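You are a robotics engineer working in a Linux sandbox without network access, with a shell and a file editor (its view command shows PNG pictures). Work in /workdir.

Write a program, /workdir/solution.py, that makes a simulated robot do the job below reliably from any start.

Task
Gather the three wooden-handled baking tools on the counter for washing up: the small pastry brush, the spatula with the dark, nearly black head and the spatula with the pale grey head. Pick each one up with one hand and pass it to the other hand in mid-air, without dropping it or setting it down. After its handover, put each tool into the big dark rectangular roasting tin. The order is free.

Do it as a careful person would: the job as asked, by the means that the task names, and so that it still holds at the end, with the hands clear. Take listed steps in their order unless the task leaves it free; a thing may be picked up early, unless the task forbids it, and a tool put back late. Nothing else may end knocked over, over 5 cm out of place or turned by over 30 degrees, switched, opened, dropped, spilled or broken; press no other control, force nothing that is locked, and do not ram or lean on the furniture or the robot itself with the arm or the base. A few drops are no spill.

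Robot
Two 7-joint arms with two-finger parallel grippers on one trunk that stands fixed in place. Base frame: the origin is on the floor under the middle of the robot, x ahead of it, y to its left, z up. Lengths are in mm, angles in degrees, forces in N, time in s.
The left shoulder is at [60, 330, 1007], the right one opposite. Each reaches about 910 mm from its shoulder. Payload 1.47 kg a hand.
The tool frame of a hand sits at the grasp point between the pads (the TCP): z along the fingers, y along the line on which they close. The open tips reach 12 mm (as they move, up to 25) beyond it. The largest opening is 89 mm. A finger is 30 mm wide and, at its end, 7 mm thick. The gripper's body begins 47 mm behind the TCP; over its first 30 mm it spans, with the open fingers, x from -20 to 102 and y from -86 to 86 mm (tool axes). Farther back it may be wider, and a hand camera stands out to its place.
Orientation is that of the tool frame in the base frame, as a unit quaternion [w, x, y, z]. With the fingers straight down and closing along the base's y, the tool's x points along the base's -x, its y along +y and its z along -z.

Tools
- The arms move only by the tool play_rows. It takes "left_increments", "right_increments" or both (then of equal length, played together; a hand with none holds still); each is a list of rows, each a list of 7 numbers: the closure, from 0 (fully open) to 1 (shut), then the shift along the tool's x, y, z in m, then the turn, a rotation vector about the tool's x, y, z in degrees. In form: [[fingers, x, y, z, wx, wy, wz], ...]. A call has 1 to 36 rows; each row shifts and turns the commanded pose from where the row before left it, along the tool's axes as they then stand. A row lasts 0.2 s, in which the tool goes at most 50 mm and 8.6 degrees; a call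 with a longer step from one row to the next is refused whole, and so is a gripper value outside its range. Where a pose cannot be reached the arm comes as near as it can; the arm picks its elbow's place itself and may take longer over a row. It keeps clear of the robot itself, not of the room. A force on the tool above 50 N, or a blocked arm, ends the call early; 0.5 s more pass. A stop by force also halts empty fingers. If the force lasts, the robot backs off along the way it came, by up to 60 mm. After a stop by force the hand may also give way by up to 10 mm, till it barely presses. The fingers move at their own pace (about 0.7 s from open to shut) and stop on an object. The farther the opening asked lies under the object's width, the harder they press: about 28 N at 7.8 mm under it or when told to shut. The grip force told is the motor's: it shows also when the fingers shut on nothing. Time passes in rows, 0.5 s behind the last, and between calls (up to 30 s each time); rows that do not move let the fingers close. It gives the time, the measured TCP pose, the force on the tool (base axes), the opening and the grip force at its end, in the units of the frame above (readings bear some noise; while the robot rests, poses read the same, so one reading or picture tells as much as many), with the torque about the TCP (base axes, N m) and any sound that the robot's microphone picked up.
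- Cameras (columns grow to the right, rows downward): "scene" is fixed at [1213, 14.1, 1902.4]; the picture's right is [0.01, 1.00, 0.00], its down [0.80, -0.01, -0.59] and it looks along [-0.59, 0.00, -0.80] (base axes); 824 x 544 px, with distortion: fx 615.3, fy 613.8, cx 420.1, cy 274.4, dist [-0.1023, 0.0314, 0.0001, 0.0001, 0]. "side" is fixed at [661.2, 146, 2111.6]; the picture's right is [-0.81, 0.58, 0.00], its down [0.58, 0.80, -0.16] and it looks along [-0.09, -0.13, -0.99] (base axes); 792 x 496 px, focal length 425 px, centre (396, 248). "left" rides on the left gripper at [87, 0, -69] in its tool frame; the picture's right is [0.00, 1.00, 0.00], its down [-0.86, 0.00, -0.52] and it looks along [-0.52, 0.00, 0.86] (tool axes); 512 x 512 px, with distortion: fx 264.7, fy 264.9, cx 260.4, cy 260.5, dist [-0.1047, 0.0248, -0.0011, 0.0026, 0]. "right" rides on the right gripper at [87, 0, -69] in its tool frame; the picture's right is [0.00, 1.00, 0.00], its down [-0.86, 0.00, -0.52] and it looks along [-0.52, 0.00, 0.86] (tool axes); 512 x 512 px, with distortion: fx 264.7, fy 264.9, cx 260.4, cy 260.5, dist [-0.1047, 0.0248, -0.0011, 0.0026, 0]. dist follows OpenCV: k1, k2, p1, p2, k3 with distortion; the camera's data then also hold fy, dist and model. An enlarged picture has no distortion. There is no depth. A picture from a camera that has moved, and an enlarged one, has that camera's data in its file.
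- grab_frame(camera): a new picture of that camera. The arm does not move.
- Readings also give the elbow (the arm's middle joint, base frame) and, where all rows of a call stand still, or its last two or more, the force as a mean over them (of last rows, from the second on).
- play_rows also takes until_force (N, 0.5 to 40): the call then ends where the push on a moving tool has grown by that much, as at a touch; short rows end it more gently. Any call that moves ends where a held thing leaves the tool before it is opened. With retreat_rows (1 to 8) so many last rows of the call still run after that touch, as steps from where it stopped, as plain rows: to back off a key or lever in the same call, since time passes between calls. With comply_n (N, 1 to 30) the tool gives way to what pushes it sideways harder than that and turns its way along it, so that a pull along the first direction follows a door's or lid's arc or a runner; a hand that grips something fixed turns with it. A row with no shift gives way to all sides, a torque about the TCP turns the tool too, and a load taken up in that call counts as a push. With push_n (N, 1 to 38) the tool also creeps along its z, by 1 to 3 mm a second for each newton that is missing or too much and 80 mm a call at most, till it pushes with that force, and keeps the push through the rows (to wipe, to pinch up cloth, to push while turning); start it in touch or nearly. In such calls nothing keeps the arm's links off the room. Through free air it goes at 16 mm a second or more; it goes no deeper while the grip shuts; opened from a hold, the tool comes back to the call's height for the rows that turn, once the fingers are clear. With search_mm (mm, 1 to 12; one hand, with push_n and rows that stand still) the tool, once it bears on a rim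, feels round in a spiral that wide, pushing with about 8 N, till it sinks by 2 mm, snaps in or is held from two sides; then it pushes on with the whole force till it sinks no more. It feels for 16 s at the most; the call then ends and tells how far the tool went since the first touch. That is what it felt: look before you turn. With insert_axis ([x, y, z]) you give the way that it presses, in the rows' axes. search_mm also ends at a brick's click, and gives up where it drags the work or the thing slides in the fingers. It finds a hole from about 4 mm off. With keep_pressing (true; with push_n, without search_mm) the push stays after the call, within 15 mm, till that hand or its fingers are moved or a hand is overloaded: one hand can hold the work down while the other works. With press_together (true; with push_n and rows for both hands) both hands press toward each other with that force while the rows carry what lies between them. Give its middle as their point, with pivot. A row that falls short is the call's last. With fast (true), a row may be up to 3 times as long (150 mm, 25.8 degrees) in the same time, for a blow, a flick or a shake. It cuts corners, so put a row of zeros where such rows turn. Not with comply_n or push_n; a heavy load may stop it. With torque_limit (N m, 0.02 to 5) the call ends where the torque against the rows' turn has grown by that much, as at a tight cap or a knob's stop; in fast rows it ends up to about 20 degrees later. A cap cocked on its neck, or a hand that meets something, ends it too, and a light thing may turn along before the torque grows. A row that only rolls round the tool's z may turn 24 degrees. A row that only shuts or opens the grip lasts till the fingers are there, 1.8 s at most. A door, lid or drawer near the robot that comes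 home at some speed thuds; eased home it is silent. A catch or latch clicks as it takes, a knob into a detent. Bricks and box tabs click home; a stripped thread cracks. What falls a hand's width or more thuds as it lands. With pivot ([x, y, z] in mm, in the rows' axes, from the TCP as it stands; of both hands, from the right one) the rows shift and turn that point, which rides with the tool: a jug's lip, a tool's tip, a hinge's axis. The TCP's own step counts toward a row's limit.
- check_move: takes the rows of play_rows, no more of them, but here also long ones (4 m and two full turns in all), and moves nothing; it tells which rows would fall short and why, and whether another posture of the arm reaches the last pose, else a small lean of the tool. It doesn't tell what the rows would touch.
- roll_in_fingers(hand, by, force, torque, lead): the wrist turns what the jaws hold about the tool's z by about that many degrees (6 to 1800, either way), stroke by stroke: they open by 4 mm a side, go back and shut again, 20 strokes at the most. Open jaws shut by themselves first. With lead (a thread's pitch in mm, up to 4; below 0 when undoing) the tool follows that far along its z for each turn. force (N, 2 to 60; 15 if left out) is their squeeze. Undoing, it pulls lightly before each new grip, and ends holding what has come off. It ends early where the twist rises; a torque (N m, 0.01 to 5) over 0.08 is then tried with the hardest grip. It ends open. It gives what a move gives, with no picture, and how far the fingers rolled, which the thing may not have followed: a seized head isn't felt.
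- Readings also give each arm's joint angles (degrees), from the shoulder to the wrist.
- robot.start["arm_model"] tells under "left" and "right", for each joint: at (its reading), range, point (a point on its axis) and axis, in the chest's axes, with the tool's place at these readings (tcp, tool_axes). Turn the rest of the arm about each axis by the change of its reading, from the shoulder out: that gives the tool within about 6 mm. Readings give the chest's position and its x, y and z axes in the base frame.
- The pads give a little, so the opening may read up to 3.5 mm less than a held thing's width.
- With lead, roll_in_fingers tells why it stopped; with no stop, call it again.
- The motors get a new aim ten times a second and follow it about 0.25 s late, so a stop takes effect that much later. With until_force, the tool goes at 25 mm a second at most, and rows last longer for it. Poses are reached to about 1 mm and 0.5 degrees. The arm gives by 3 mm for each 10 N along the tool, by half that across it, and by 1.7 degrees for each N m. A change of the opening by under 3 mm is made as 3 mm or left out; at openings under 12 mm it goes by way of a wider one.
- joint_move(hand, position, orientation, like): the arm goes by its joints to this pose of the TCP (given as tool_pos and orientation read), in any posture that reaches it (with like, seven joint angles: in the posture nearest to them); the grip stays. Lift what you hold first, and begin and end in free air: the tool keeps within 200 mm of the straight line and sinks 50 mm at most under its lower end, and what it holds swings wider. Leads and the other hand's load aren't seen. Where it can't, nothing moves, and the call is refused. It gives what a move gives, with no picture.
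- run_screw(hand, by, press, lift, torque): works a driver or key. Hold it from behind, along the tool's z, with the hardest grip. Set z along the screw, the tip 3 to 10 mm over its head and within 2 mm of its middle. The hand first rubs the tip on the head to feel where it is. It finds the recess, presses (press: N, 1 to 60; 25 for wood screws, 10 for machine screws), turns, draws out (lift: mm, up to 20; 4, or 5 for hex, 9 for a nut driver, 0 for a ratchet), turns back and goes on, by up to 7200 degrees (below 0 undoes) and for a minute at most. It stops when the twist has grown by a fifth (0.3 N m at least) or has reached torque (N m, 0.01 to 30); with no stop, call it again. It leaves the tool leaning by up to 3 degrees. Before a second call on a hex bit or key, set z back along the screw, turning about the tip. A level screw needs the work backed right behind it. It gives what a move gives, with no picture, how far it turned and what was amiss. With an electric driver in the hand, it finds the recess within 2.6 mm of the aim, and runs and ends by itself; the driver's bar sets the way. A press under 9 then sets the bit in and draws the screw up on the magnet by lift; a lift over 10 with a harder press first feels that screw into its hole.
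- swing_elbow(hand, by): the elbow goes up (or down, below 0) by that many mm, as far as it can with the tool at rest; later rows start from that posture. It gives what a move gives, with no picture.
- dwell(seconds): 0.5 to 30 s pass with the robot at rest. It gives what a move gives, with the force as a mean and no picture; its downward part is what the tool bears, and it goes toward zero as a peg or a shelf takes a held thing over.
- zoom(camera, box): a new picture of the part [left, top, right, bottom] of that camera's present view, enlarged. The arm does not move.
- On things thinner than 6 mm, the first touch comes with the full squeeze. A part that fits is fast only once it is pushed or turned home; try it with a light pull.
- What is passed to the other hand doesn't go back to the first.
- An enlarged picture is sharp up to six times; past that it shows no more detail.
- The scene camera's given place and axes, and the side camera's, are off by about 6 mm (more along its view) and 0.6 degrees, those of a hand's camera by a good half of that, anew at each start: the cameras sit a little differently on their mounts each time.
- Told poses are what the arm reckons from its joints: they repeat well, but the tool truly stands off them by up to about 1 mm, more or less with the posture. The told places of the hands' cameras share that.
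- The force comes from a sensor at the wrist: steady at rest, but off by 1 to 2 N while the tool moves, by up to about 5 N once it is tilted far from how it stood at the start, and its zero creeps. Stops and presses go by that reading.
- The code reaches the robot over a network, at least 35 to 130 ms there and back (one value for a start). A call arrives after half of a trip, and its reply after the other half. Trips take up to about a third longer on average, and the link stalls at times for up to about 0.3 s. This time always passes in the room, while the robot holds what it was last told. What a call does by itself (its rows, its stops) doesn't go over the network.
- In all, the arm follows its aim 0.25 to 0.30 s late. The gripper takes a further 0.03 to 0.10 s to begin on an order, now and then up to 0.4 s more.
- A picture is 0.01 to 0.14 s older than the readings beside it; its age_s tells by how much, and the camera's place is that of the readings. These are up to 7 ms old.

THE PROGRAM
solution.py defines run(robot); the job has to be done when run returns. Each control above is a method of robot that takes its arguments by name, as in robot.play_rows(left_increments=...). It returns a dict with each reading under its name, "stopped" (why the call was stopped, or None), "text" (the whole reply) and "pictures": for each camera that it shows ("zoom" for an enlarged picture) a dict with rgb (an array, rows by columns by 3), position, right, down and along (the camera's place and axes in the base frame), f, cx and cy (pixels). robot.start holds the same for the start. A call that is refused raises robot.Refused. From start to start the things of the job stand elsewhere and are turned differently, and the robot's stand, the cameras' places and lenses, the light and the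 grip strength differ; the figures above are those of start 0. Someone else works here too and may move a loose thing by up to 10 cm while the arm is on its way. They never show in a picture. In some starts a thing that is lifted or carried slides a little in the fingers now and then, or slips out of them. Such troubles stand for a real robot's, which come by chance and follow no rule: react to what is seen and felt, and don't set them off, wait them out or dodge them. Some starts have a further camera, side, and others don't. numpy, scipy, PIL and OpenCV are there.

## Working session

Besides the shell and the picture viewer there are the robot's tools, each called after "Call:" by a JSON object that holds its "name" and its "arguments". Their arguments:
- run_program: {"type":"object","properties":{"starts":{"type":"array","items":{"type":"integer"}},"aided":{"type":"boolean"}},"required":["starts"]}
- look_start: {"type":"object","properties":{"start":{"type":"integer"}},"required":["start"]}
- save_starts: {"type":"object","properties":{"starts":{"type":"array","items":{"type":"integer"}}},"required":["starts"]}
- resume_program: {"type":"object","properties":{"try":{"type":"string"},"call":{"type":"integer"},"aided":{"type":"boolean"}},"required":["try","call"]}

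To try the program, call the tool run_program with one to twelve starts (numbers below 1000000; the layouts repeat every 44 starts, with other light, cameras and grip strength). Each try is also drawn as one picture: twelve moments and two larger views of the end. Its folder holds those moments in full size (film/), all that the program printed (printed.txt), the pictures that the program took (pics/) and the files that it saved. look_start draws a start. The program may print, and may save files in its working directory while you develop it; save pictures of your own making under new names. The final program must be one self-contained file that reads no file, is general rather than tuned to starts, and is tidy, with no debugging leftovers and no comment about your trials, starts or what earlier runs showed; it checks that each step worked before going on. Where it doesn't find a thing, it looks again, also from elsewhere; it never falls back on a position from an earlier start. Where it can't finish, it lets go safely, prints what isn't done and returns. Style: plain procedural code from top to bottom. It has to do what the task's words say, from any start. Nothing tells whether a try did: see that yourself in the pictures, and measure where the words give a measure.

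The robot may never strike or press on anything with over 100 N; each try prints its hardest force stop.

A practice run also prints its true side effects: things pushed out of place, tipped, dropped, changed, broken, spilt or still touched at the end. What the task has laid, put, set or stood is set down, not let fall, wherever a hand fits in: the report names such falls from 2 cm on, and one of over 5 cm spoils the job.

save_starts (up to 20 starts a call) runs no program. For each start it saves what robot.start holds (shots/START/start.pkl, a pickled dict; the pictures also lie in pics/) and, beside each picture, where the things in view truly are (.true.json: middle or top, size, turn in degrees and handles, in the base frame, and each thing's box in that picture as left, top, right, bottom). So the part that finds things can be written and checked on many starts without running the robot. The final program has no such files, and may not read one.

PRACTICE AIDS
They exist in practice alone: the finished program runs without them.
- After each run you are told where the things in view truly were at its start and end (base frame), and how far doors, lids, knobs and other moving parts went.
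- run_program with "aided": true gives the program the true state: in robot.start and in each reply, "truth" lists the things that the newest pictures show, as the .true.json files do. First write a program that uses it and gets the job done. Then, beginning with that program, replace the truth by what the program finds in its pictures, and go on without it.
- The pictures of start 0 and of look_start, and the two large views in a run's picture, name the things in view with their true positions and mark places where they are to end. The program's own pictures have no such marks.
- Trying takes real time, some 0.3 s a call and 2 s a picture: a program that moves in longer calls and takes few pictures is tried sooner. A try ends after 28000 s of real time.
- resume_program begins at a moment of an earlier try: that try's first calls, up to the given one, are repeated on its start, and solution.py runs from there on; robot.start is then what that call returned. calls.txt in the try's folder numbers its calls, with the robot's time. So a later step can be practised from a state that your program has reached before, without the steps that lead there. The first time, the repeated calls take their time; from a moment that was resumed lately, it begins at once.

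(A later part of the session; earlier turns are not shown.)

```bash
cd /workdir; cat src/c_see.py
```

```text
# ---------------------------------------------------------------- pictures

def project(picture, points):
    """Pixels of points in the base frame; far outside the picture for points behind the camera."""
    rays = points - picture["position"]
    depth = np.maximum(rays @ picture["along"], 1.0)
    x = np.clip(rays @ picture["right"] / depth, -3, 3)
    y = np.clip(rays @ picture["down"] / depth, -3, 3)
    k1, k2, p1, p2, k3 = picture.get("dist", np.zeros(5))
    r = x * x + y * y
    gain = 1 + r * (k1 + r * (k2 + r * k3))
    column = picture["cx"] + picture["f"] * (x * gain + 2 * p1 * x * y + p2 * (r + 2 * x * x))
    row = picture["cy"] + picture.get("fy", picture["f"]) * (y * gain + 2 * p2 * x * y + p1 * (r + 2 * y * y))
    return np.stack([column, row], axis=-1).astype(np.float32)


def remounted(picture, mount):
    """The picture with its camera shifted (mm) and turned (degrees) along its own axes."""
    axes = np.column_stack([picture["right"], picture["down"], picture["along"]])
    right, down, along = (axes @ Rotation.from_rotvec(mount[3:], degrees=True).as_matrix()).T
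    return dict(picture, position=picture["position"] + axes @ mount[:3], right=right, down=down, along=along)


def blot_out(picture, points, margin):
    """Mark the part of the picture that these points span as unknown."""
    hull = cv2.convexHull(np.round(np.clip(project(picture, points), -5000, 5000)).astype(np.int32))
    mask = np.zeros(picture["rgb"].shape[:2], np.uint8)
    cv2.fillConvexPoly(mask, hull, 1)
    cv2.polylines(mask, [hull], True, 1, 2 * margin)
    picture["layers"][mask > 0] = np.nan


def look(rig, camera):
    """A new picture with two layers, wood colour and log brightness, unknown where a hand or its own load is in the way."""
    picture = remounted(rig.robot.grab_frame(camera=camera)["pictures"][camera], rig.mounts.get(camera, np.zeros(6)))
    rgb = cv2.GaussianBlur(picture["rgb"].astype(np.float32), (0, 0), 0.7)
    picture["layers"] = np.dstack([rgb[..., 0] - rgb[..., 2], np.log(rgb.mean(axis=2) + 12)])
    for hand in SIDE:
        at, axes = pose(rig, hand)
        y = rig.now[hand + "_gripper_width"] / 2
        tip = np.interp(2 * y, [31, 62, FULL_OPENING], [FINGERTIP, 21, 12])
        finger = np.array([(15, y, tip), (15, y + 8, tip), (15, y, tip - 52), (15, y + 22, tip - 52)])
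        knuckle = np.array([(13, y, tip - 45), (13, y + 45, tip - 55), (13, 0, -50), (13, 80, -50)])
        if hand == camera or (at - picture["position"]) @ picture["along"] > 100:
            for part, side in itertools.product((finger, knuckle), (1, -1)):
                blot_out(picture, at + np.vstack([part * (1, side, 1), part * (-1, side, 1)]) @ axes.T, 5)
        if hand == camera:
            picture["layers"][int(project(picture, at + axes @ [20, 0, -43])[1]):] = np.nan
        if camera not in SIDE:
            joints = (at - 80 * axes[:, 2], at - WRIST_BACK * axes[:, 2], rig.now[hand + "_elbow"], shoulder(rig, hand))
            for ends in zip(joints, joints[1:]):
                blot_out(picture, np.vstack([end + np.array(list(itertools.product((-55, 55), repeat=3))) for end in ends]), 1)
    if camera == rig.holder:
        at, axes = pose(rig, camera)
        for part in np.split(tool_outline(rig.held), [28]):
            blot_out(picture, at + part @ axes.T, 10)
    picture["layers"][..., 1] -= np.nanmedian(picture["layers"][..., 1])
    return picture


def grid(origin, axes, xs, ys):
    return origin + xs[:, None, None] * axes[:, 0] + ys[None, :, None] * axes[:, 1]


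def sample(picture, points):
    """The wood colour and the log brightness at a grid of points."""
    layers = cv2.remap(picture["layers"], project(picture, points), None, cv2.INTER_LINEAR, borderValue=(np.nan, np.nan))
    return layers[..., 0], layers[..., 1]


def blur(image, sigma):
    known = np.isfinite(image)
    weight = cv2.GaussianBlur(known.astype(np.float32), (0, 0), sigma)
    return np.where(known, cv2.GaussianBlur(np.nan_to_num(image), (0, 0), sigma) / np.maximum(weight, 1e-3), np.nan)


def grain_features(picture):
    """Directions, in the camera's axes, and descriptors of the marks in a picture."""
    grey = cv2.cvtColor(picture["rgb"], cv2.COLOR_RGB2GRAY)
    known = np.isfinite(picture["layers"][..., 0]).astype(np.uint8)
    marks, descriptors = cv2.SIFT_create(contrastThreshold=0.008).detectAndCompute(grey, known)
    lens = np.array([[picture["f"], 0, picture["cx"]], [0, picture.get("fy", picture["f"]), picture["cy"]], [0, 0, 1]])
    flat = cv2.undistortPoints(cv2.KeyPoint_convert(marks)[:, None], lens, picture.get("dist", np.zeros(5)))[:, 0]
    return np.column_stack([flat, np.ones(len(flat))]), descriptors


def calibrate(rig, views):
    """Find the counter's height and the hand cameras' mounting errors that make the stone's grains agree in all views."""
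    features = [grain_features(picture) for _, picture in views]
    pairs = []
    for i, j in itertools.combinations(range(len(views)), 2):
        ranked = cv2.BFMatcher().knnMatch(features[i][1], features[j][1], k=2)
        good = [first for first, second in ranked if first.distance < 0.75 * second.distance]
        pairs.append((i, features[i][0][[m.queryIdx for m in good]], j, features[j][0][[m.trainIdx for m in good]]))

    def on_counter(view, rays, values):
        hand, picture = views[view]
        picture = remounted(picture, values[1:7] if hand == "left" else values[7:])
        rays = rays @ np.array([picture["right"], picture["down"], picture["along"]])
        return picture["position"][:2] + rays[:, :2] * (values[0] - picture["position"][2]) / rays[:, 2:]

    def gaps(values):
        return np.vstack([on_counter(i, a, values) - on_counter(j, b, values) for i, a, j, b in pairs])

    def agreeing(values, tolerance):
        return np.linalg.norm(gaps(values), axis=1) < tolerance

    values = max((np.r_[rig.lookout - drop, np.zeros(12)] for drop in range(100, 700, 5)), key=lambda v: agreeing(v, 15).sum())
    spread = np.tile([4, 4, 4, 0.4, 0.4, 0.4], 2)
    for tolerance in (25, 8, 4):
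        used = agreeing(values, tolerance)
        values = least_squares(lambda v: np.r_[gaps(v)[used].ravel() / 3, v[1:] / spread], values, loss="soft_l1", f_scale=1.5).x
    if used.sum() < 50:
        raise Setback("the counter's top wasn't found")
    rig.counter, rig.mounts = values[0], {"left": values[1:7], "right": values[7:]}


# ---------------------------------------------------------------- finding the tools

def bar_contrast(pictures, centre, axes, stations):
    """At each station along a line: how much more wood-coloured than its flanks it is in all pictures, and how far aside."""
    offsets = np.arange(-20, 21.0)
    wood = np.fmin.reduce([sample(picture, grid(centre, axes, stations, offsets))[0] for picture in pictures])
    flanks = np.fmax(wood[:, 2:8].mean(axis=1), wood[:, -8:-2].mean(axis=1))
    contrast = wood[:, 16:25].mean(axis=1) - np.maximum(flanks, 10)
    core = wood[:, 8:-8]
    weight = np.clip(core - (core.max(axis=1) + flanks)[:, None] / 2, 0, 10)
    return contrast, weight @ offsets[8:-8] / (weight.sum(axis=1) + 1e-6)


def head_evidence(picture, kind, neck, axes):
    """From -1 to 1, whether such a head lies beyond this neck, and how pale it is; both 0 where the place is hidden."""
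    xs, ys = np.arange(-10, 96, 1.5), np.arange(-45, 46, 1.5)
    wood, brightness = sample(picture, grid(neck, axes, xs, ys))
    x, y = np.meshgrid(xs, ys, indexing="ij")
    tuft, blade = (x > 26) & (x < 48), (x > 12) & (x < 64)
    if np.isfinite(wood[blade & (abs(y) < 13)]).mean() < 0.5:
        return 0.0, 0.0
    beside = np.nanmax([np.nanmean(wood[tuft & (side * y > 28)]) for side in (1, -1)] + [15])
    bristles = (np.nanpercentile(np.nanmean(wood[tuft[:, 0]][:, abs(ys) < 9], axis=1), 25) - beside - 12) / 12
    grain = np.abs(blur(brightness, 1) - blur(brightness, 2.7))
    outline = np.nanmin([np.nanmean(grain[blade & (abs(y - side * 26) < 7)]) for side in (1, -1)])
    smooth = 2 * np.log(outline / np.nanmean(grain[blade & (abs(y) < 13)]) / 1.6)
    pale = 2 * np.nanmedian(brightness[blade & (abs(y) < 13)]) - 0.8
    bristles, smooth, pale = np.clip(np.nan_to_num([bristles, smooth, pale]), -1, 1)
    return bristles if kind == "brush" else min(smooth, -bristles), pale


def trace_bar(pictures, centre, axes):
    """Fit a handle to the wood-coloured bar through this point: one reading for each kind and head end, the best first."""
    stations = np.arange(-170, 171.0)
    span = near = abs(stations) < 70
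    for _ in range(3):
        contrast, aside = bar_contrast(pictures, centre, axes, stations)
        level = np.nanpercentile(contrast[near], 75)
        wooden = span & (contrast > level / 2) & np.isfinite(aside)
        if wooden.sum() < 30 or level < 20:
            return []
        slope, shift = np.polyfit(stations[wooden], aside[wooden], 1)
        centre, axes = centre + shift * axes[:, 1], frame(axes @ [1, slope, 0], axes[:, 2])
        votes = np.nan_to_num(np.clip(contrast / level / 0.35 - 1, -1, 1))
        sums = {kind: np.where(abs(stations) < length / 2, np.convolve(votes, np.ones(length), "same"), -np.inf)
                for kind, length in HANDLE.items()}
        span = abs(stations - stations[np.argmax(sums["brush"])]) < HANDLE["brush"] / 2 - 6
    readings = []
    for (kind, length), sign in itertools.product(HANDLE.items(), (1, -1)):
        along, total = sign * axes[:, 0], sums[kind].max()
        neck = centre + np.median(stations[sums[kind] > total - 2]) * axes[:, 0] + along * length / 2
        head, pale = head_evidence(pictures[0], kind, neck, frame(along, axes[:, 2]))
        readings.append(dict(kind=kind, neck=neck, butt=neck - length * along, cover=total / length, pale=pale,
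                             score=total / 25 - length / 60 + head))
    return sorted(readings, key=lambda reading: -reading["score"])


def find_bars(picture, origin, reach):
    """All wood-coloured bars of a handle's width on the level plane round this point, each as its readings."""
    step = 2.5
    points = grid(origin, np.eye(3), *(np.arange(-half, half + 1, step) for half in reach))
    wood = sample(picture, points)[0]
    wood = np.where(np.isfinite(wood), np.clip(wood, 20, 90), 30).astype(np.float32)
    x, y = np.mgrid[-22:23, -22:23] * step
    angles = np.radians(np.arange(0, 180, 5))
    responses = []
    for angle in angles:
        along, across = x * np.cos(angle) + y * np.sin(angle), y * np.cos(angle) - x * np.sin(angle)
        strips = [((abs(along) < 52) & (abs(across - offset) < 4)).astype(np.float32) for offset in (0, 15, -15)]
        centre, one_side, other_side = (cv2.filter2D(wood, -1, strip / strip.sum()) for strip in strips)
        responses.append(centre - np.maximum(one_side, other_side))
    strength, best_angle = np.max(responses, axis=0), np.argmax(responses, axis=0)
    bars = []
    for _ in range(12):
        peak = np.unravel_index(np.argmax(strength), strength.shape)
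        if strength[peak] < 26:
            break
        axes = frame(heading(angles[best_angle[peak]]), UP)
        readings = trace_bar([picture], points[peak], axes)
        strength[(abs((points - points[peak]) @ axes) < [60, 12, 1]).all(axis=-1)] = 0
        if readings and readings[0]["cover"] > 0.45:
            offsets = (points - middle(readings[0])) @ frame(direction(readings[0]), UP)
            strength[(abs(offsets) < [140, 12, 1]).all(axis=-1)] = 0
            bars.append(readings)
    return bars


def same_handle(one, other):
    offset = (middle(other) - middle(one)) @ frame(direction(one), UP)
    return abs(offset[0]) < 90 and abs(offset[1]) < 18 and abs(direction(one) @ direction(other)) > 0.96


def same_reading(one, other):
    return one["kind"] == other["kind"] and direction(one) @ direction(other) > 0


def merge_bars(bars):
    """Join the bars that show one handle in several pictures: the clearest gives the place, all vote on kind and head end."""
    groups = []
    for bar in sorted(bars, key=lambda readings: -readings[0]["score"]):
        group = next((group for group in groups if same_handle(group[0][0], bar[0])), None)
        if group:
            group.append(bar)
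        elif bar[0]["score"] > 2.2:
            groups.append([bar])
    merged = []
    for group in groups[:7]:
        lags = [sum(bar[0]["score"] - other["score"] for bar in group for other in bar if same_reading(reading, other))
                for reading in group[0]]
        merged.append([dict(reading, score=group[0][0]["score"] - min(lag - min(lags), 2)) for reading, lag in zip(group[0], lags)])
    return merged


def best_reading(tool, bar):
    """The reading of a bar as this tool, its head end in doubtful cases as it was last seen."""
    def worth(reading):
        return reading["score"] + (0.5 * direction(reading) @ direction(tool) if "neck" in tool else 0)
    return max((reading for reading in bar if reading["kind"] == tool["kind"]), key=worth)


def identify(rig, tools, bars):
    """For each tool its reading among these bars, or None: by kind, by the head's shade and by where it last was."""
    def worth(tool, bar):
        if bar is None:
            return 0
        reading = best_reading(tool, bar)
        if tool["done"] and not in_tin(rig, reading):
            return -np.inf
        moved = np.linalg.norm((middle(reading) - middle(tool))[:2]) if "neck" in tool else 0
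        return reading["score"] - bar[0]["score"] + 2.5 + 0.1 * bar[0]["score"] + 0.3 * tool["shade"] * reading["pale"] - min(moved / 120, 1.5)

    options = [None] * len(tools) + bars
    table = [[worth(tool, bar) for bar in options] for tool in tools]
    choice = max(itertools.permutations(range(len(options)), len(tools)), key=lambda c: sum(row[i] for row, i in zip(table, c)))
    return [options[i] and best_reading(tool, options[i]) for tool, i in zip(tools, choice)]


def move_record(tool, reading):
    tool.update({end: reading[end] for end in ENDS})


# ---------------------------------------------------------------- finding the tin

def outline_fit(pictures, centre, angle, reach, step):
    """Score, place and angle of the tin's dark outline near this centre: its rim, or its foot where the outer wall shows."""
    axes = frame(heading(angle), UP)
    free, band = int(reach / step), round(5 / step)
    shifts = np.arange(-free, free + 1) * step
    score = np.zeros((len(shifts), len(shifts)))
    for picture, foot in itertools.product(pictures, (False, True)):
        half = np.round((TIN_HALF - foot * TIN_TAPER) / step).astype(int)
        xs, ys = (np.arange(-size, size + 1) * step for size in half + free + band)
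        brightness = blur(sample(picture, grid(centre - foot * TIN_HEIGHT * UP, axes, xs, ys))[1], 2 / step)
        camera = (picture["position"] - centre) @ axes
        for axis, side in itertools.product((0, 1), (1, -1)):
            wall_shows = side * (camera[axis] - shifts) - TIN_HALF[axis] > camera[2] * TIN_TAPER / TIN_HEIGHT
            if foot not in wall_shows:
                continue
            inner, outer = np.roll(brightness, side * band, axis), np.roll(brightness, -side * band, axis)
            edge = np.nan_to_num(np.tanh((outer - inner) / 0.5) + 0.4 * np.tanh((-0.3 - inner) / 0.3))
            length = 2 * half[1 - axis] + 1
            row, column = half + band + side * half * np.eye(2, dtype=int)[axis]
            means = cv2.blur(edge, (1, length) if axis else (length, 1))[row:row + len(shifts), column:column + len(shifts)]
            score += means * np.expand_dims(wall_shows == foot, 1 - axis) / 4 / len(pictures)
    best = np.unravel_index(np.argmax(score), score.shape)
    return score[best], *(centre + axes[:, :2] @ shifts[list(best)])[:2], angle


def find_tin(rig, pictures, near, reach, turn):
    """The score of the best fit of the tin within this reach and turn (degrees) of a guess, and the tin as [x, y, angle]."""
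    height = rig.counter + TIN_HEIGHT
    angles = near[2] + np.radians(np.arange(-turn, turn + 1, 3))
    _, x, y, angle = max(outline_fit(pictures, np.r_[near[:2], height], angle, reach, 4) for angle in angles)
    angles = angle + np.radians(np.arange(-3, 3.1, 0.5))
    score, *tin = max(outline_fit(pictures, np.r_[x, y, height], angle, 12, 1) for angle in angles)
    return score, np.array(tin)


def tin_score(rig, picture, tin):
    """How well the picture shows the tin at this place."""
    return outline_fit([picture], np.r_[tin[:2], rig.counter + TIN_HEIGHT], tin[2], 5, 1)[0]
```

```bash
cd /workdir; cat src/d_plan.py
```

```text
# ---------------------------------------------------------------- choosing poses

def leaning_options(along, rolls, pitches):
    """Downward hand axes across a handle that lies this way, either way round, with each roll and pitch."""
    options = np.array(list(itertools.product((0, 180), rolls, pitches)), float)
    return frame(along, -UP) @ Rotation.from_euler("ZXY", options, degrees=True).as_matrix(), options[:, 1], options[:, 2]


def wall_clearance(rig, points, inside):
    beside = -outside_tin(rig, points) - TIN_WALL if inside else outside_tin(rig, points)
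    return np.maximum(beside, points[..., 2] - rig.counter - TIN_HEIGHT).min(axis=-1)


def wrist_cost(rig, hand, positions, axes):
    """The last joint is far from its limits with the camera facing away from the shoulder."""
    outward = unit((positions - shoulder(rig, hand)) * [1, 1, 0])
    turn = np.degrees(np.arccos(np.clip(np.sum(unit(axes[..., 0] * [1, 1, 0]) * outward, axis=-1), -1, 1)))
    return np.where(turn < 135, (turn / 100) ** 4, np.inf)


def plan_pick(rig, hand, tool):
    """The pose that pinches the handle with the fingertips down on the surface, or None."""
    inside, length = in_tin(rig, tool), HANDLE[tool["kind"]]
    others = [other for other in rig.tools if other is not tool and "neck" in other]
    axes, roll, pitch = leaning_options(direction(tool), np.arange(-24, 25, 2), np.arange(-35, 36, 5))
    fingers = axes[..., 2]
    corner_drop = 15 * np.abs(axes[:, 2, 0]) + 14 * np.abs(axes[:, 2, 1])
    depth = FINGERTIP - (HANDLE_RADIUS - corner_drop) / -fingers[:, 2]
    outline = hand_outline(PICK_OPENING)
    tips, body = (outline[part] @ axes.transpose(0, 2, 1) for part in (outline[:, 2] > 0, outline[:, 2] < -44))
    outline = outline @ axes.transpose(0, 2, 1)
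    turning = np.minimum(1, 3 * np.abs(axes - pose(rig, hand)[1]).max(axis=(1, 2)))
    best = (np.inf, None)
    for spot in (30, 42, 54, 90, 104, length - 30, length - 18):
        place = tool["neck"] - spot * direction(tool)
        place[2] = rig.counter + TIN_WALL * inside + HANDLE_RADIUS
        positions = place - depth[:, None] * fingers
        clear = np.min([wall_clearance(rig, (positions - back * fingers)[:, None] + outline, inside) for back in (0, 25, 50)], axis=0)
        short = np.maximum(*(overreach(rig, hand, positions + shift * fingers, axes) for shift in (3, -45)))
        headroom = positions[:, 2] + body[..., 2].min(axis=1) - rig.counter
        crowding = np.maximum(0, 14 - gaps_to(others, positions[:, None] + tips).min(axis=1))
        cost = (roll / 5) ** 2 + (pitch / 12) ** 2 + ((spot - 30) / 50) ** 2 + (np.maximum(0, 16 - clear) / 4) ** 2
        cost += (np.maximum(0, 60 - headroom) / 10) ** 2 + (crowding / 2) ** 2 + turning + wrist_cost(rig, hand, positions, axes)
        for blocked in tool["blocked"]:
            cost += 30 * np.exp(-np.sum((positions - blocked) ** 2, axis=1) / 40 ** 2)
        cost[(short > 0) | (clear < 2)] = np.inf
        i = np.argmin(cost)
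        if cost[i] < best[0]:
            best = (cost[i], (positions[i], axes[i]))
    return best[1]


def plan_lay(rig, hand, held):
    """The pose that holds the tool just over the tin's floor, clear of its walls and of the tools in it, or None."""
    tin = frame(heading(rig.tin[2]), UP)
    lying = [tool for tool in rig.tools if tool["done"]]
    axes, roll, pitch = leaning_options(tin[:, 0], np.arange(-20, 21, 4), np.arange(-24, 25, 3))
    outline = hand_outline(RELEASE_OPENING)
    load, body, tips = (points @ axes.transpose(0, 2, 1) for points in (tool_outline(held), outline, outline[outline[:, 2] > 0]))
    centre = axes @ (middle(held) + direction(held) * HEAD[held["kind"]] / 2)
    height = -np.minimum(load[..., 2].min(axis=1) - HANDLE_RADIUS, body[..., 2].min(axis=1) - FLOOR_GAP)
    fall = height + centre[:, 2] - HANDLE_RADIUS
    lane = SIDE_LANE if len(lying) < 2 else 0
    best = (np.inf, None)
    for along, across in itertools.product(np.arange(-30, 31, 15), np.arange(-60, 61, 6)):
        positions = np.r_[rig.tin[:2], 0] + tin @ [along, across, 0] - centre
        positions[:, 2] = rig.counter + TIN_WALL + height
        clear = np.minimum(wall_clearance(rig, positions[:, None] + body, True), -outside_tin(rig, positions[:, None] + load).max(axis=1) - 12)
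        overhang = outside_tin(rig, positions[:, None] + body).max(axis=1)
        cost = (roll / 12) ** 2 + (fall / 10) ** 4 + (np.maximum(0, 14 - clear) / 3) ** 2 + (np.maximum(0, overhang) / 15) ** 2
        cost += (along / 30) ** 2 + ((abs(across) - lane) / 12) ** 2 + wrist_cost(rig, hand, positions, axes)
        cost += (np.maximum(0, 12 - gaps_to(lying, positions[:, None] + tips).min(axis=1)) / 3) ** 2
        cost += np.clip(4 - gaps_to(lying, positions[:, None] + load), 0, 12).sum(axis=1) / 10
        cost[(overreach(rig, hand, positions + (TIN_HEIGHT + 10) * UP, axes) > 0) | (clear < 4)] = np.inf
        i = np.argmin(cost)
        if cost[i] < best[0]:
            best = (cost[i], (positions[i], axes[i]))
    return best[1]




def plan_set_down(rig, held):
    """The pose that lays the tool lengthwise ahead on the freest part of the counter between the shoulders."""
    axes = frame(AHEAD, -UP) @ levelling(held)
    others = [tool for tool in rig.tools if "neck" in tool and tool["name"] != held["name"]]
    load = tool_outline(held) @ axes.T

    def room(position):
        return min(gaps_to(others, position + load).min(), outside_tin(rig, position + load).min(), 50) - abs(position[1]) / 20

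    height = rig.counter - min(load[:, 2].min() - HANDLE_RADIUS, -FINGERTIP - 2)
    places = (np.array([x, y, 0]) - axes @ middle(held) for x in (530, 570, 610) for y in range(-120, 121, 20))
    return max((np.r_[place[:2], height] for place in places), key=room), axes
```

```bash
cd /workdir; cat src/e_job.py; cat dev/drops.txt; cat dev/harness.py; cat dev/build.sh
```

```text
# ---------------------------------------------------------------- looking round

def tin_hand(rig):
    return "right" if rig.tin[1] < 0 else "left"


def look_over_tin(rig, hand):
    """Fit the tin from above it, or from beside that place; a view past a held tool has to beat what is known clearly."""
    for aside in (0, 170, 0):
        travel(rig, hand, [rig.tin[0] - 35, rig.tin[1] - aside * SIDE[hand], rig.lookout], leaning_frame(0, 33))
        picture = look(rig, hand)
        score, tin = find_tin(rig, [picture], rig.tin, 150, 30 if rig.holder else 90)
        if rig.holder and tin_score(rig, picture, rig.tin) > max(score - 0.12, 0.45):
            return picture
        if score > 0.45:
            shift, rig.tin = np.linalg.norm(tin[:2] - rig.tin[:2]), tin
            if shift < 30:
                return picture
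    raise Setback("the tin doesn't show where it was thought to be")


def survey(rig, thorough):
    """Find the tin and the tools with both hands' cameras; if thorough, from more places and with the fixed cameras too."""
    views = []
    for hand in ("right", "left"):
        for x, y, yaw, lean in LOOKOUTS + (MORE_LOOKOUTS if thorough else ()):
            travel(rig, hand, [x, y * SIDE[hand], rig.lookout], leaning_frame(yaw * SIDE[hand], lean))
            views.append((hand, look(rig, hand)))
        rest(rig, hand)
    if rig.counter is None:
        calibrate(rig, views)
        views = [(hand, remounted(picture, rig.mounts[hand])) for hand, picture in views]
    pictures = [picture for _, picture in views]
    if thorough:
        pictures += [look(rig, camera) for camera in rig.robot.start["pictures"] if camera not in SIDE]
    rig.tin = find_tin(rig, pictures, np.r_[WORKSPACE, 0], 560, 90)[1]
    pictures.append(look_over_tin(rig, tin_hand(rig)))
    rest(rig, tin_hand(rig))
    origin = np.r_[WORKSPACE, rig.counter + HANDLE_RADIUS]
    bars = merge_bars([bar for picture in pictures for bar in find_bars(picture, origin, WORKSPACE_HALF)])
    for tool, reading in zip(rig.tools, identify(rig, rig.tools, bars)):
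        tool["seen"] = tool["done"] or reading is not None
        if reading:
            move_record(tool, reading)
            tool["done"] = tool["receiver"] is not None and in_tin(rig, tool)


def find_things(rig):
    with suppress(Setback):
        survey(rig, thorough=False)
        if all(tool["seen"] for tool in rig.tools):
            return
    survey(rig, thorough=True)


# ---------------------------------------------------------------- picking up

def look_for(rig, hand, tool):
    """Look at the tool from close by and bring its record up to date. Gives how far it lay from where it was thought."""
    origin = np.r_[middle(tool)[:2], rig.counter + TIN_WALL * in_tin(rig, tool) + HANDLE_RADIUS]
    known = [tool] + [other for other in rig.tools if other is not tool and "neck" in other]
    reading = identify(rig, known, find_bars(look(rig, hand), origin, (230, 230)))[0]
    if reading is None or reading["cover"] < 0.55:
        raise Setback(f"the {tool['name']} isn't where it was")
    shift = max(np.linalg.norm(reading[end] - tool[end]) for end in ENDS)
    move_record(tool, reading)
    return shift


def still_in_place(rig, hand, tool):
    bar = trace_bar([look(rig, hand)], middle(tool), frame(direction(tool), UP))
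    if not bar:
        return False
    reading = best_reading(tool, bar)
    shift = np.abs([(reading[end] - tool[end]) @ frame(direction(tool), UP) for end in ENDS]).max(axis=0)
    return reading["cover"] > 0.3 and shift[0] < 15 and shift[1] < 8


def stand_off(rig, hand, tool):
    """Plan the pinch and bring the hand to within a short way of it, by way of a higher place if it has far to go."""
    plan = plan_pick(rig, hand, tool)
    if plan is None:
        raise Setback(f"the {hand} hand can't get at the {tool['name']}")
    position, axes = plan
    high = pulled_in(rig, hand, position - 130 * axes[:, 2], axes)
    at, turned = pose(rig, hand)
    if np.linalg.norm(at - high) > 60 or np.trace(turned.T @ axes) < 2.9:
        travel(rig, hand, high + 80 * UP, axes)
    travel(rig, hand, high, axes)
    return plan


def hover_over(rig, hand, tool):
    """Bring the fingers just over the handle, looking at it on the way and following it if it has moved."""
    for _ in range(5):
        stand_off(rig, hand, tool)
        set_opening(rig, hand, FULL_OPENING)
        if look_for(rig, hand, tool) > 30:
            continue
        position, axes = stand_off(rig, hand, tool)
        set_opening(rig, hand, PICK_OPENING)
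        if feel_toward(rig, hand, position - 45 * axes[:, 2]) > 4:
            tool["blocked"].append(position)
        elif still_in_place(rig, hand, tool):
            return position, axes
        back_off(rig, hand, 85)
    raise Setback(f"the {hand} hand found no way down to the {tool['name']}")


def pick_up(rig, hand, tool):
    """Close the fingers on the handle, their tips down on the counter or just over the tin's thin floor, and lift it."""
    position, axes = hover_over(rig, hand, tool)
    fingers = axes[:, 2]
    aim = position + (-2.5 if in_tin(rig, tool) else 8) * fingers
    if feel_toward(rig, hand, position - 12 * fingers) < 4:
        feel_toward(rig, hand, aim, step=1.6, guard=3)
        if abs(axes[2, 1]) > 0.06:
            set_opening(rig, hand, 20)
            feel_toward(rig, hand, aim, step=1.0, guard=3)
    beyond = (pose(rig, hand)[0] - position) @ fingers
    if beyond < -5.5:
        tool["blocked"].append(position)
        raise Setback(f"something is in the fingers' way at the {tool['name']}")
    if rig.now["stopped"] and fingers[2] < -0.98 and abs(beyond) < 4 and not in_tin(rig, tool):
        rig.counter -= beyond
    set_opening(rig, hand, 0)
    if not holds(rig, hand):
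        tool["blocked"].append(position)
        raise Setback(f"the {hand} hand missed the {tool['name']}")
    note_grip(rig, hand, tool)
    slide(rig, hand, position - 45 * fingers, step=12)
    back_off(rig, hand, 100)


def set_down(rig, hand):
    """Lay the held tool on a free part of the counter."""
    position, axes = plan_set_down(rig, rig.held)
    at, turned = pose(rig, hand)
    travel(rig, hand, [at[0], at[1], max(at[2], rig.counter + CARRY_HEIGHT)], turned)
    travel(rig, hand, np.r_[position[:2], rig.counter + CARRY_HEIGHT], axes)
    feel_toward(rig, hand, position)
    rig.holder = None
    set_opening(rig, hand, PICK_OPENING)
    back_off(rig, hand, 150)
    rest(rig, hand)


def take_up(rig, tool):
    """The hand that was passed the tool keeps it; else the one away from the tin picks it up, with help if it's too far."""
    hand = tool["receiver"] or OTHER[tin_hand(rig)]
    if tool["receiver"] is None and plan_pick(rig, hand, tool) is None:
        pick_up(rig, OTHER[hand], tool)
        set_down(rig, OTHER[hand])
        find_things(rig)
    pick_up(rig, hand, tool)


# ---------------------------------------------------------------- handing over

def meeting_point(rig):
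    """Over the counter between the shoulders, away from the tin."""
    points = [np.array([570, y * -SIDE[tin_hand(rig)], rig.counter + CARRY_HEIGHT]) for y in range(0, 121, 30)]
    return next((point for point in points if outside_tin(rig, point) > 110), points[-1])


def gripped_at(held):
    """How far from its neck the handle is held."""
    return held["neck"][0] / direction(held)[0]


def measure_held(rig):
    """Let the free hand's camera find, from two sides, how the handle sits between the other hand's fingers."""
    viewer, axes, tool = OTHER[rig.holder], pose(rig, rig.holder)[1], held_tool(rig)
    set_opening(rig, viewer, FULL_OPENING)
    pictures = []
    for slant in (0.2, 0.6):
        view = frame(AHEAD, [0.45, slant * SIDE[rig.holder], -0.9])
        travel(rig, viewer, middle(tool) - 135 * view[:, 2], view)
        pictures.append(look(rig, viewer))
    grip = tool["neck"] - direction(tool) * gripped_at(rig.held)
    slants = Rotation.from_rotvec(np.arange(-45, 46, 2.5)[:, None] * axes[:, 1], degrees=True).apply(direction(tool))
    lines = [(grip + depth * axes[:, 2], frame(slant, axes[:, 1])) for slant in slants for depth in (-12, -6, 0, 6)]
    line = max(lines, key=lambda line: np.nansum(np.clip(bar_contrast(pictures, *line, np.arange(-150, 151, 2.0))[0], 0, 50)))
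    reading = next((reading for reading in trace_bar(pictures, *line) if same_reading(reading, tool)), None)
    if reading is None or reading["cover"] < 0.35 or np.linalg.norm(np.cross(reading["neck"] - grip, direction(reading))) > 18:
        print(f"The {tool['name']} doesn't show clearly in the hand; going by how it was gripped.")
    else:
        move_record(tool, reading)
        note_grip(rig, rig.holder, tool)


def present(rig):
    """Hold the tool level at the meeting point, lengthwise ahead, the fingers pointing at the other hand."""
    holder, side, centre = rig.holder, SIDE[rig.holder], meeting_point(rig)
    staging = np.array([520, centre[1] + 100 * side, centre[2]])
    if abs(pose(rig, holder)[1][2, 2]) > 0.5:
        travel(rig, holder, staging, pose(rig, holder)[1])
        travel(rig, holder, staging, frame(AHEAD, -UP) @ levelling(rig.held))
    axes = frame(AHEAD, -side * LEFTWARD) @ levelling(rig.held)
    travel(rig, holder, centre - axes @ middle(rig.held), axes)


def hand_over(rig, tool):
    """The other hand takes the handle beside the first, which lets go only once that grip is felt."""
    giver, taker = rig.holder, OTHER[rig.holder]
    present(rig)
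    measure_held(rig)
    seen, gripped = held_tool(rig), gripped_at(rig.held)
    spot = gripped + GRIP_SPACING if gripped < HANDLE[tool["kind"]] / 2 else gripped - GRIP_SPACING
    across = np.cross(pose(rig, giver)[1][:, 1], direction(seen))
    axes = frame(direction(seen) * np.sign(direction(seen)[0]), across * np.sign(across[1]) * SIDE[giver])
    position = seen["neck"] - spot * direction(seen) - TAKE_DEPTH * axes[:, 2]
    travel(rig, taker, position - 90 * axes[:, 2], axes)
    set_opening(rig, taker, TAKE_OPENING)
    slide(rig, taker, position - 60 * axes[:, 2], axes)
    if feel_toward(rig, taker, position) > 4:
        raise Setback(f"the {taker} hand met something on its way to the {tool['name']}")
    with suppress(Setback):
        set_opening(rig, taker, 0)
    if not holds(rig, taker):
        raise Setback(f"the {taker} hand missed the {tool['name']}")
    note_grip(rig, taker, seen)
    set_opening(rig, giver, TAKE_OPENING)
    back_off(rig, giver, 90)
    tool["receiver"] = taker
    rest(rig, giver)


# ---------------------------------------------------------------- laying in the tin

def tin_has_moved(rig, before):
    """Whether the scene camera now shows the tin clearly better somewhere else than at its earlier fit."""
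    picture = look(rig, "scene")
    return find_tin(rig, [picture], before, 110, 15)[0] > tin_score(rig, picture, before) + 0.2


def lower_into_tin(rig, hand):
    """Bring the held tool down to the tin's floor, starting anew if the tin has moved meanwhile."""
    for last_try in (False, True):
        look_over_tin(rig, hand)
        plan = plan_lay(rig, hand, rig.held)
        if plan is None:
            raise Setback(f"the {hand} hand can't reach into the tin")
        position, axes = plan
        above = position + (TIN_HEIGHT + 10) * UP
        travel(rig, hand, [rig.tin[0] - 30, rig.tin[1] - 70 * SIDE[hand], rig.counter + 270], axes)
        before = find_tin(rig, [look(rig, "scene")], rig.tin, 24, 3)[1]
        travel(rig, hand, above + 60 * UP, axes)
        slide(rig, hand, above, axes)
        if last_try or not tin_has_moved(rig, before):
            feel_toward(rig, hand, position + 12 * UP)
            if feel_toward(rig, hand, position, step=2) < 14 and (last_try or not tin_has_moved(rig, before)):
                return
            slide(rig, hand, above)
        rise(rig, hand, 130)
    raise Setback(f"the {rig.held['name']} doesn't go down into the tin")


def lay_in_tin(rig, tool):
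    hand = rig.holder
    at, axes = pose(rig, hand)
    if abs(axes[2, 2]) < 0.5:
        at, axes = [min(at[0], 560), at[1] + 70 * SIDE[hand]], frame(AHEAD, -UP)
    travel(rig, hand, [at[0], at[1], rig.counter + CARRY_HEIGHT + 10], axes)
    lower_into_tin(rig, hand)
    move_record(tool, held_tool(rig))
    rig.holder = None
    set_opening(rig, hand, RELEASE_OPENING)
    rise(rig, hand, TIN_HEIGHT + 10)
    rise(rig, hand, 90)
    set_opening(rig, hand, FULL_OPENING)
    picture = look_over_tin(rig, hand)
    rest(rig, hand)
    bars = find_bars(picture, np.r_[rig.tin[:2], rig.counter + TIN_WALL + HANDLE_RADIUS], (260, 260))
    laid = [tool] + [other for other in rig.tools if other["done"]]
    readings = identify(rig, laid, [bar for bar in bars if in_tin(rig, bar[0])])
    for other, reading in zip(laid, readings):
        move_record(other, reading or other)
    if readings[0] is None:
        raise Setback(f"the {tool['name']} doesn't show in the tin")
    tool["done"] = True


# ---------------------------------------------------------------- the job

def recover(rig, tool):
    """After a setback, bring the hands into free air; a hand that still holds the handle keeps it."""
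    holder = rig.holder
    if holder:
        move_record(tool, held_tool(rig))
    rig.holder = None
    rig.now = rig.robot.dwell(seconds=1.0)
    for hand in sorted(SIDE, key=lambda hand: hand == holder):
        keeps = hand == holder and rig.now[hand + "_gripper_width"] > 3
        with suppress(Setback):
            if rig.closure[hand] == 1 and not keeps:
                set_opening(rig, hand, PICK_OPENING)
            if pose(rig, hand)[0][2] < rig.lookout - 100:
                back_off(rig, hand, 100)
            if not keeps:
                rest(rig, hand)
            elif holds(rig, hand) and tool["attempts"] < ATTEMPTS:
                rig.holder = hand
            else:
                set_down(rig, hand)


def run(robot):
    warnings.simplefilter("ignore", RuntimeWarning)
    tools = [dict(name=name, kind=kind, shade=shade, seen=False, receiver=None, done=False, blocked=[], attempts=0)
             for name, kind, shade in TOOLS]
    rig = SimpleNamespace(robot=robot, now=robot.start, closure={"left": 0.0, "right": 0.0}, holder=None, held=None,
                          lookout=robot.start["chest position"][2] + LOOKOUT_ABOVE_CHEST, counter=None, mounts={},
                          tin=None, tools=tools)
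    tool, unsure = None, True
    for _ in range(len(TOOLS) * ATTEMPTS + 1):
        try:
            if not rig.holder:
                if unsure:
                    find_things(rig)
                waiting = [other for other in tools if other["seen"] and not other["done"] and other["attempts"] < ATTEMPTS]
                if not waiting:
                    break
                tool = min(waiting, key=lambda other: (other["receiver"] is None, other["attempts"]))
            tool["attempts"] += 1
            if not rig.holder:
                take_up(rig, tool)
            if tool["receiver"] is None:
                hand_over(rig, tool)
            lay_in_tin(rig, tool)
            print(f"The {tool['name']} was passed to the {tool['receiver']} hand and lies in the tin.")
            unsure = not all(other["seen"] for other in tools)
        except (Setback, robot.Refused) as setback:
            print(f"Setback: {setback}.")
            unsure = True
            recover(rig, tool)
    with suppress(Setback):
        if rig.holder:
            set_down(rig, rig.holder)
        for hand in SIDE:
            rest(rig, hand)
    for tool in tools:
        if not tool["done"]:
            print(f"Not done: the {tool['name']} " + ("isn't in the tin." if tool["seen"] else "wasn't found."))
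{68: [('pick_up>back_off', 1), ('present', 3), ('lay_in_tin>travel', 1)],
 69: [('present', 1), ('hand_over>rest', 1), ('lower_into_tin>look_over_tin', 1)],
 70: [('measure_held', 2), ('hand_over>back_off', 1), ('lower_into_tin>travel', 1)],
 71: [('hand_over>slide', 1), ('lower_into_tin>travel', 2), ('lay_in_tin>travel', 2)],
 72: [('pick_up>slide', 1), ('present', 2), ('lower_into_tin>look_over_tin', 2), ('hand_over>rest', 1)],
 73: [('present', 3), ('present', 3), ('lay_in_tin>travel', 1), ('lower_into_tin>slide', 2)]}


import pickle, os, sys, traceback, builtins
_run = run
_S = SimpleNamespace(n=0, rig=None, calls=0)
def _w(*a):
    with open('log.txt', 'a') as f: f.write(' '.join(str(x) for x in a) + '\n')
def print(*a):
    builtins.print(*a); _w('PRINT', *a)
def _stack():
    return '>'.join(f.name for f in traceback.extract_stack() if f.name in globals() and not f.name.startswith('_') and f.name not in ('run', 'look', 'print'))
_DROPS = DROPS_HERE
_PLAN = [list(x) for x in _DROPS.get(int(os.getcwd().split('start')[-1]) if 'start' in os.getcwd() else -1, [])]
class _Proxy:
    def __init__(self, robot): self.r = robot; self.start = robot.start; self.Refused = robot.Refused
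    def __getattr__(self, name):
        def call(**kw):
            fr = sys._getframe(1)
            while fr and 'rig' not in fr.f_locals: fr = fr.f_back
            rig = fr.f_locals['rig']; _S.calls += 1
            try: s = getattr(self.r, name)(**kw)
            except self.r.Refused as e:
                _w(_S.calls, 'REFUSED', _stack(), e, kw.get('position')); raise
            if name != 'grab_frame' and rig.holder and _PLAN:
                key = _stack()
                if _PLAN[0][0] in key:
                    _PLAN[0][1] -= 1
                    if _PLAN[0][1] == 0:
                        _PLAN.pop(0); _w('INJECT drop', key); builtins.print('(test: drop at', key.split('>')[-3:], ')')
                        self.r.play_rows(**{rig.holder + '_increments': [[0.6, 0, 0, 0, 0, 0, 0]]})
                        s = self.r.play_rows(**{rig.holder + '_increments': [[1, 0, 0, 0, 0, 0, 0]]})
            if name == 'grab_frame':
                _S.n += 1; os.makedirs('data', exist_ok=True); cam = kw['camera']; tag = _stack().split('>')[-1].replace('_', '')
                state = dict(holder=rig.holder, held=rig.held, counter=rig.counter, mounts=rig.mounts, tin=rig.tin, tools=rig.tools, lookout=rig.lookout)
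                pickle.dump(dict(pic=s['pictures'][cam], truth=s.get('truth', []), camera=cam, tag=tag, state=state, now={k: v for k, v in rig.now.items() if k not in ('pictures', 'truth', 'arm_model')}), open(f'data/{_S.n:03d}_{cam}_{tag}.pkl', 'wb'))
                _w(_S.calls, 'PIC', _S.n, cam, tag, 'counter', rig.counter and round(rig.counter, 1), 'tin', None if rig.tin is None else np.round(rig.tin * [1, 1, 57.3]).tolist())
                return s
            h = kw.get('hand') or ('left' if 'left_increments' in kw else 'right')
            extra = ''
            if rig.holder and 'truth' in s:
                p, R = pose(SimpleNamespace(now=s), rig.holder)
                ts = [t for t in s['truth'] if rig.held['kind'] in t['name']]
                if ts:
                    t = min(ts, key=lambda t: np.linalg.norm(t['centre'] - p))
                    c = middle(rig.held) + direction(rig.held) * HEAD[rig.held['kind']] / 2
                    extra = f"| {rig.holder[0]} inhand {np.round((t['centre'] - p) @ R).astype(int).tolist()} think {np.round(c).astype(int).tolist()} z {t['foot_top_z']}"
            _w(_S.calls, f"{s['t']:.1f}", h[0], _stack(), np.round(s[h + '_tool_pos']).astype(int).tolist(), 'F', s[h + '_ft_force'], 'w', s['left_gripper_width'], s['right_gripper_width'], 'q', np.round(s[h + '_joint angles']).astype(int).tolist(), (s['stopped'] or '')[:90], [k + ':' + str(s[k])[:60] for k in s if 'reach' in k or 'heard' in k] or '', extra)
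            return s
        return call
def _wrap(name, fmt):
    f = globals()[name]
    def g(*a, **k):
        r = f(*a, **k); _w('   =', name, fmt(r, *a)); return r
    globals()[name] = g
def _rd(r): return r and f"{r['kind']} {np.round(middle(r)).astype(int).tolist()} {np.degrees(np.arctan2(*direction(r)[1::-1])):.0f} sc {r['score']:.1f} cov {r['cover']:.2f} pale {r['pale']:.1f}"
_wrap('tin_score', lambda r, *a: f'{r:.2f}')
_wrap('find_tin', lambda r, *a: f'{r[0]:.2f} {np.round(r[1] * [1, 1, 57.3], 1).tolist()}')
_wrap('identify', lambda r, rig, t, b: f'{len(b)} bars; ' + ' | '.join(str(_rd(x)) for x in r))
_wrap('tin_has_moved', lambda r, *a: r)
_wrap('still_in_place', lambda r, *a: r)
_wrap('measure_held', lambda r, rig: f"{r} {np.round(rig.held['butt']).tolist()} {np.round(rig.held['neck']).tolist()}")
def run(robot):
    _run(_Proxy(robot))
#!/bin/bash
cd /workdir; cat src/a_head.py src/b_arm.py src/c_see.py src/d_plan.py src/e_job.py > dev/final.py
if [ "$1" = dev ]; then (cat dev/final.py; echo; echo "DROPS_HERE = $(cat dev/drops.txt)"; cat dev/harness.py) > solution.py; else cp dev/final.py solution.py; fi
```

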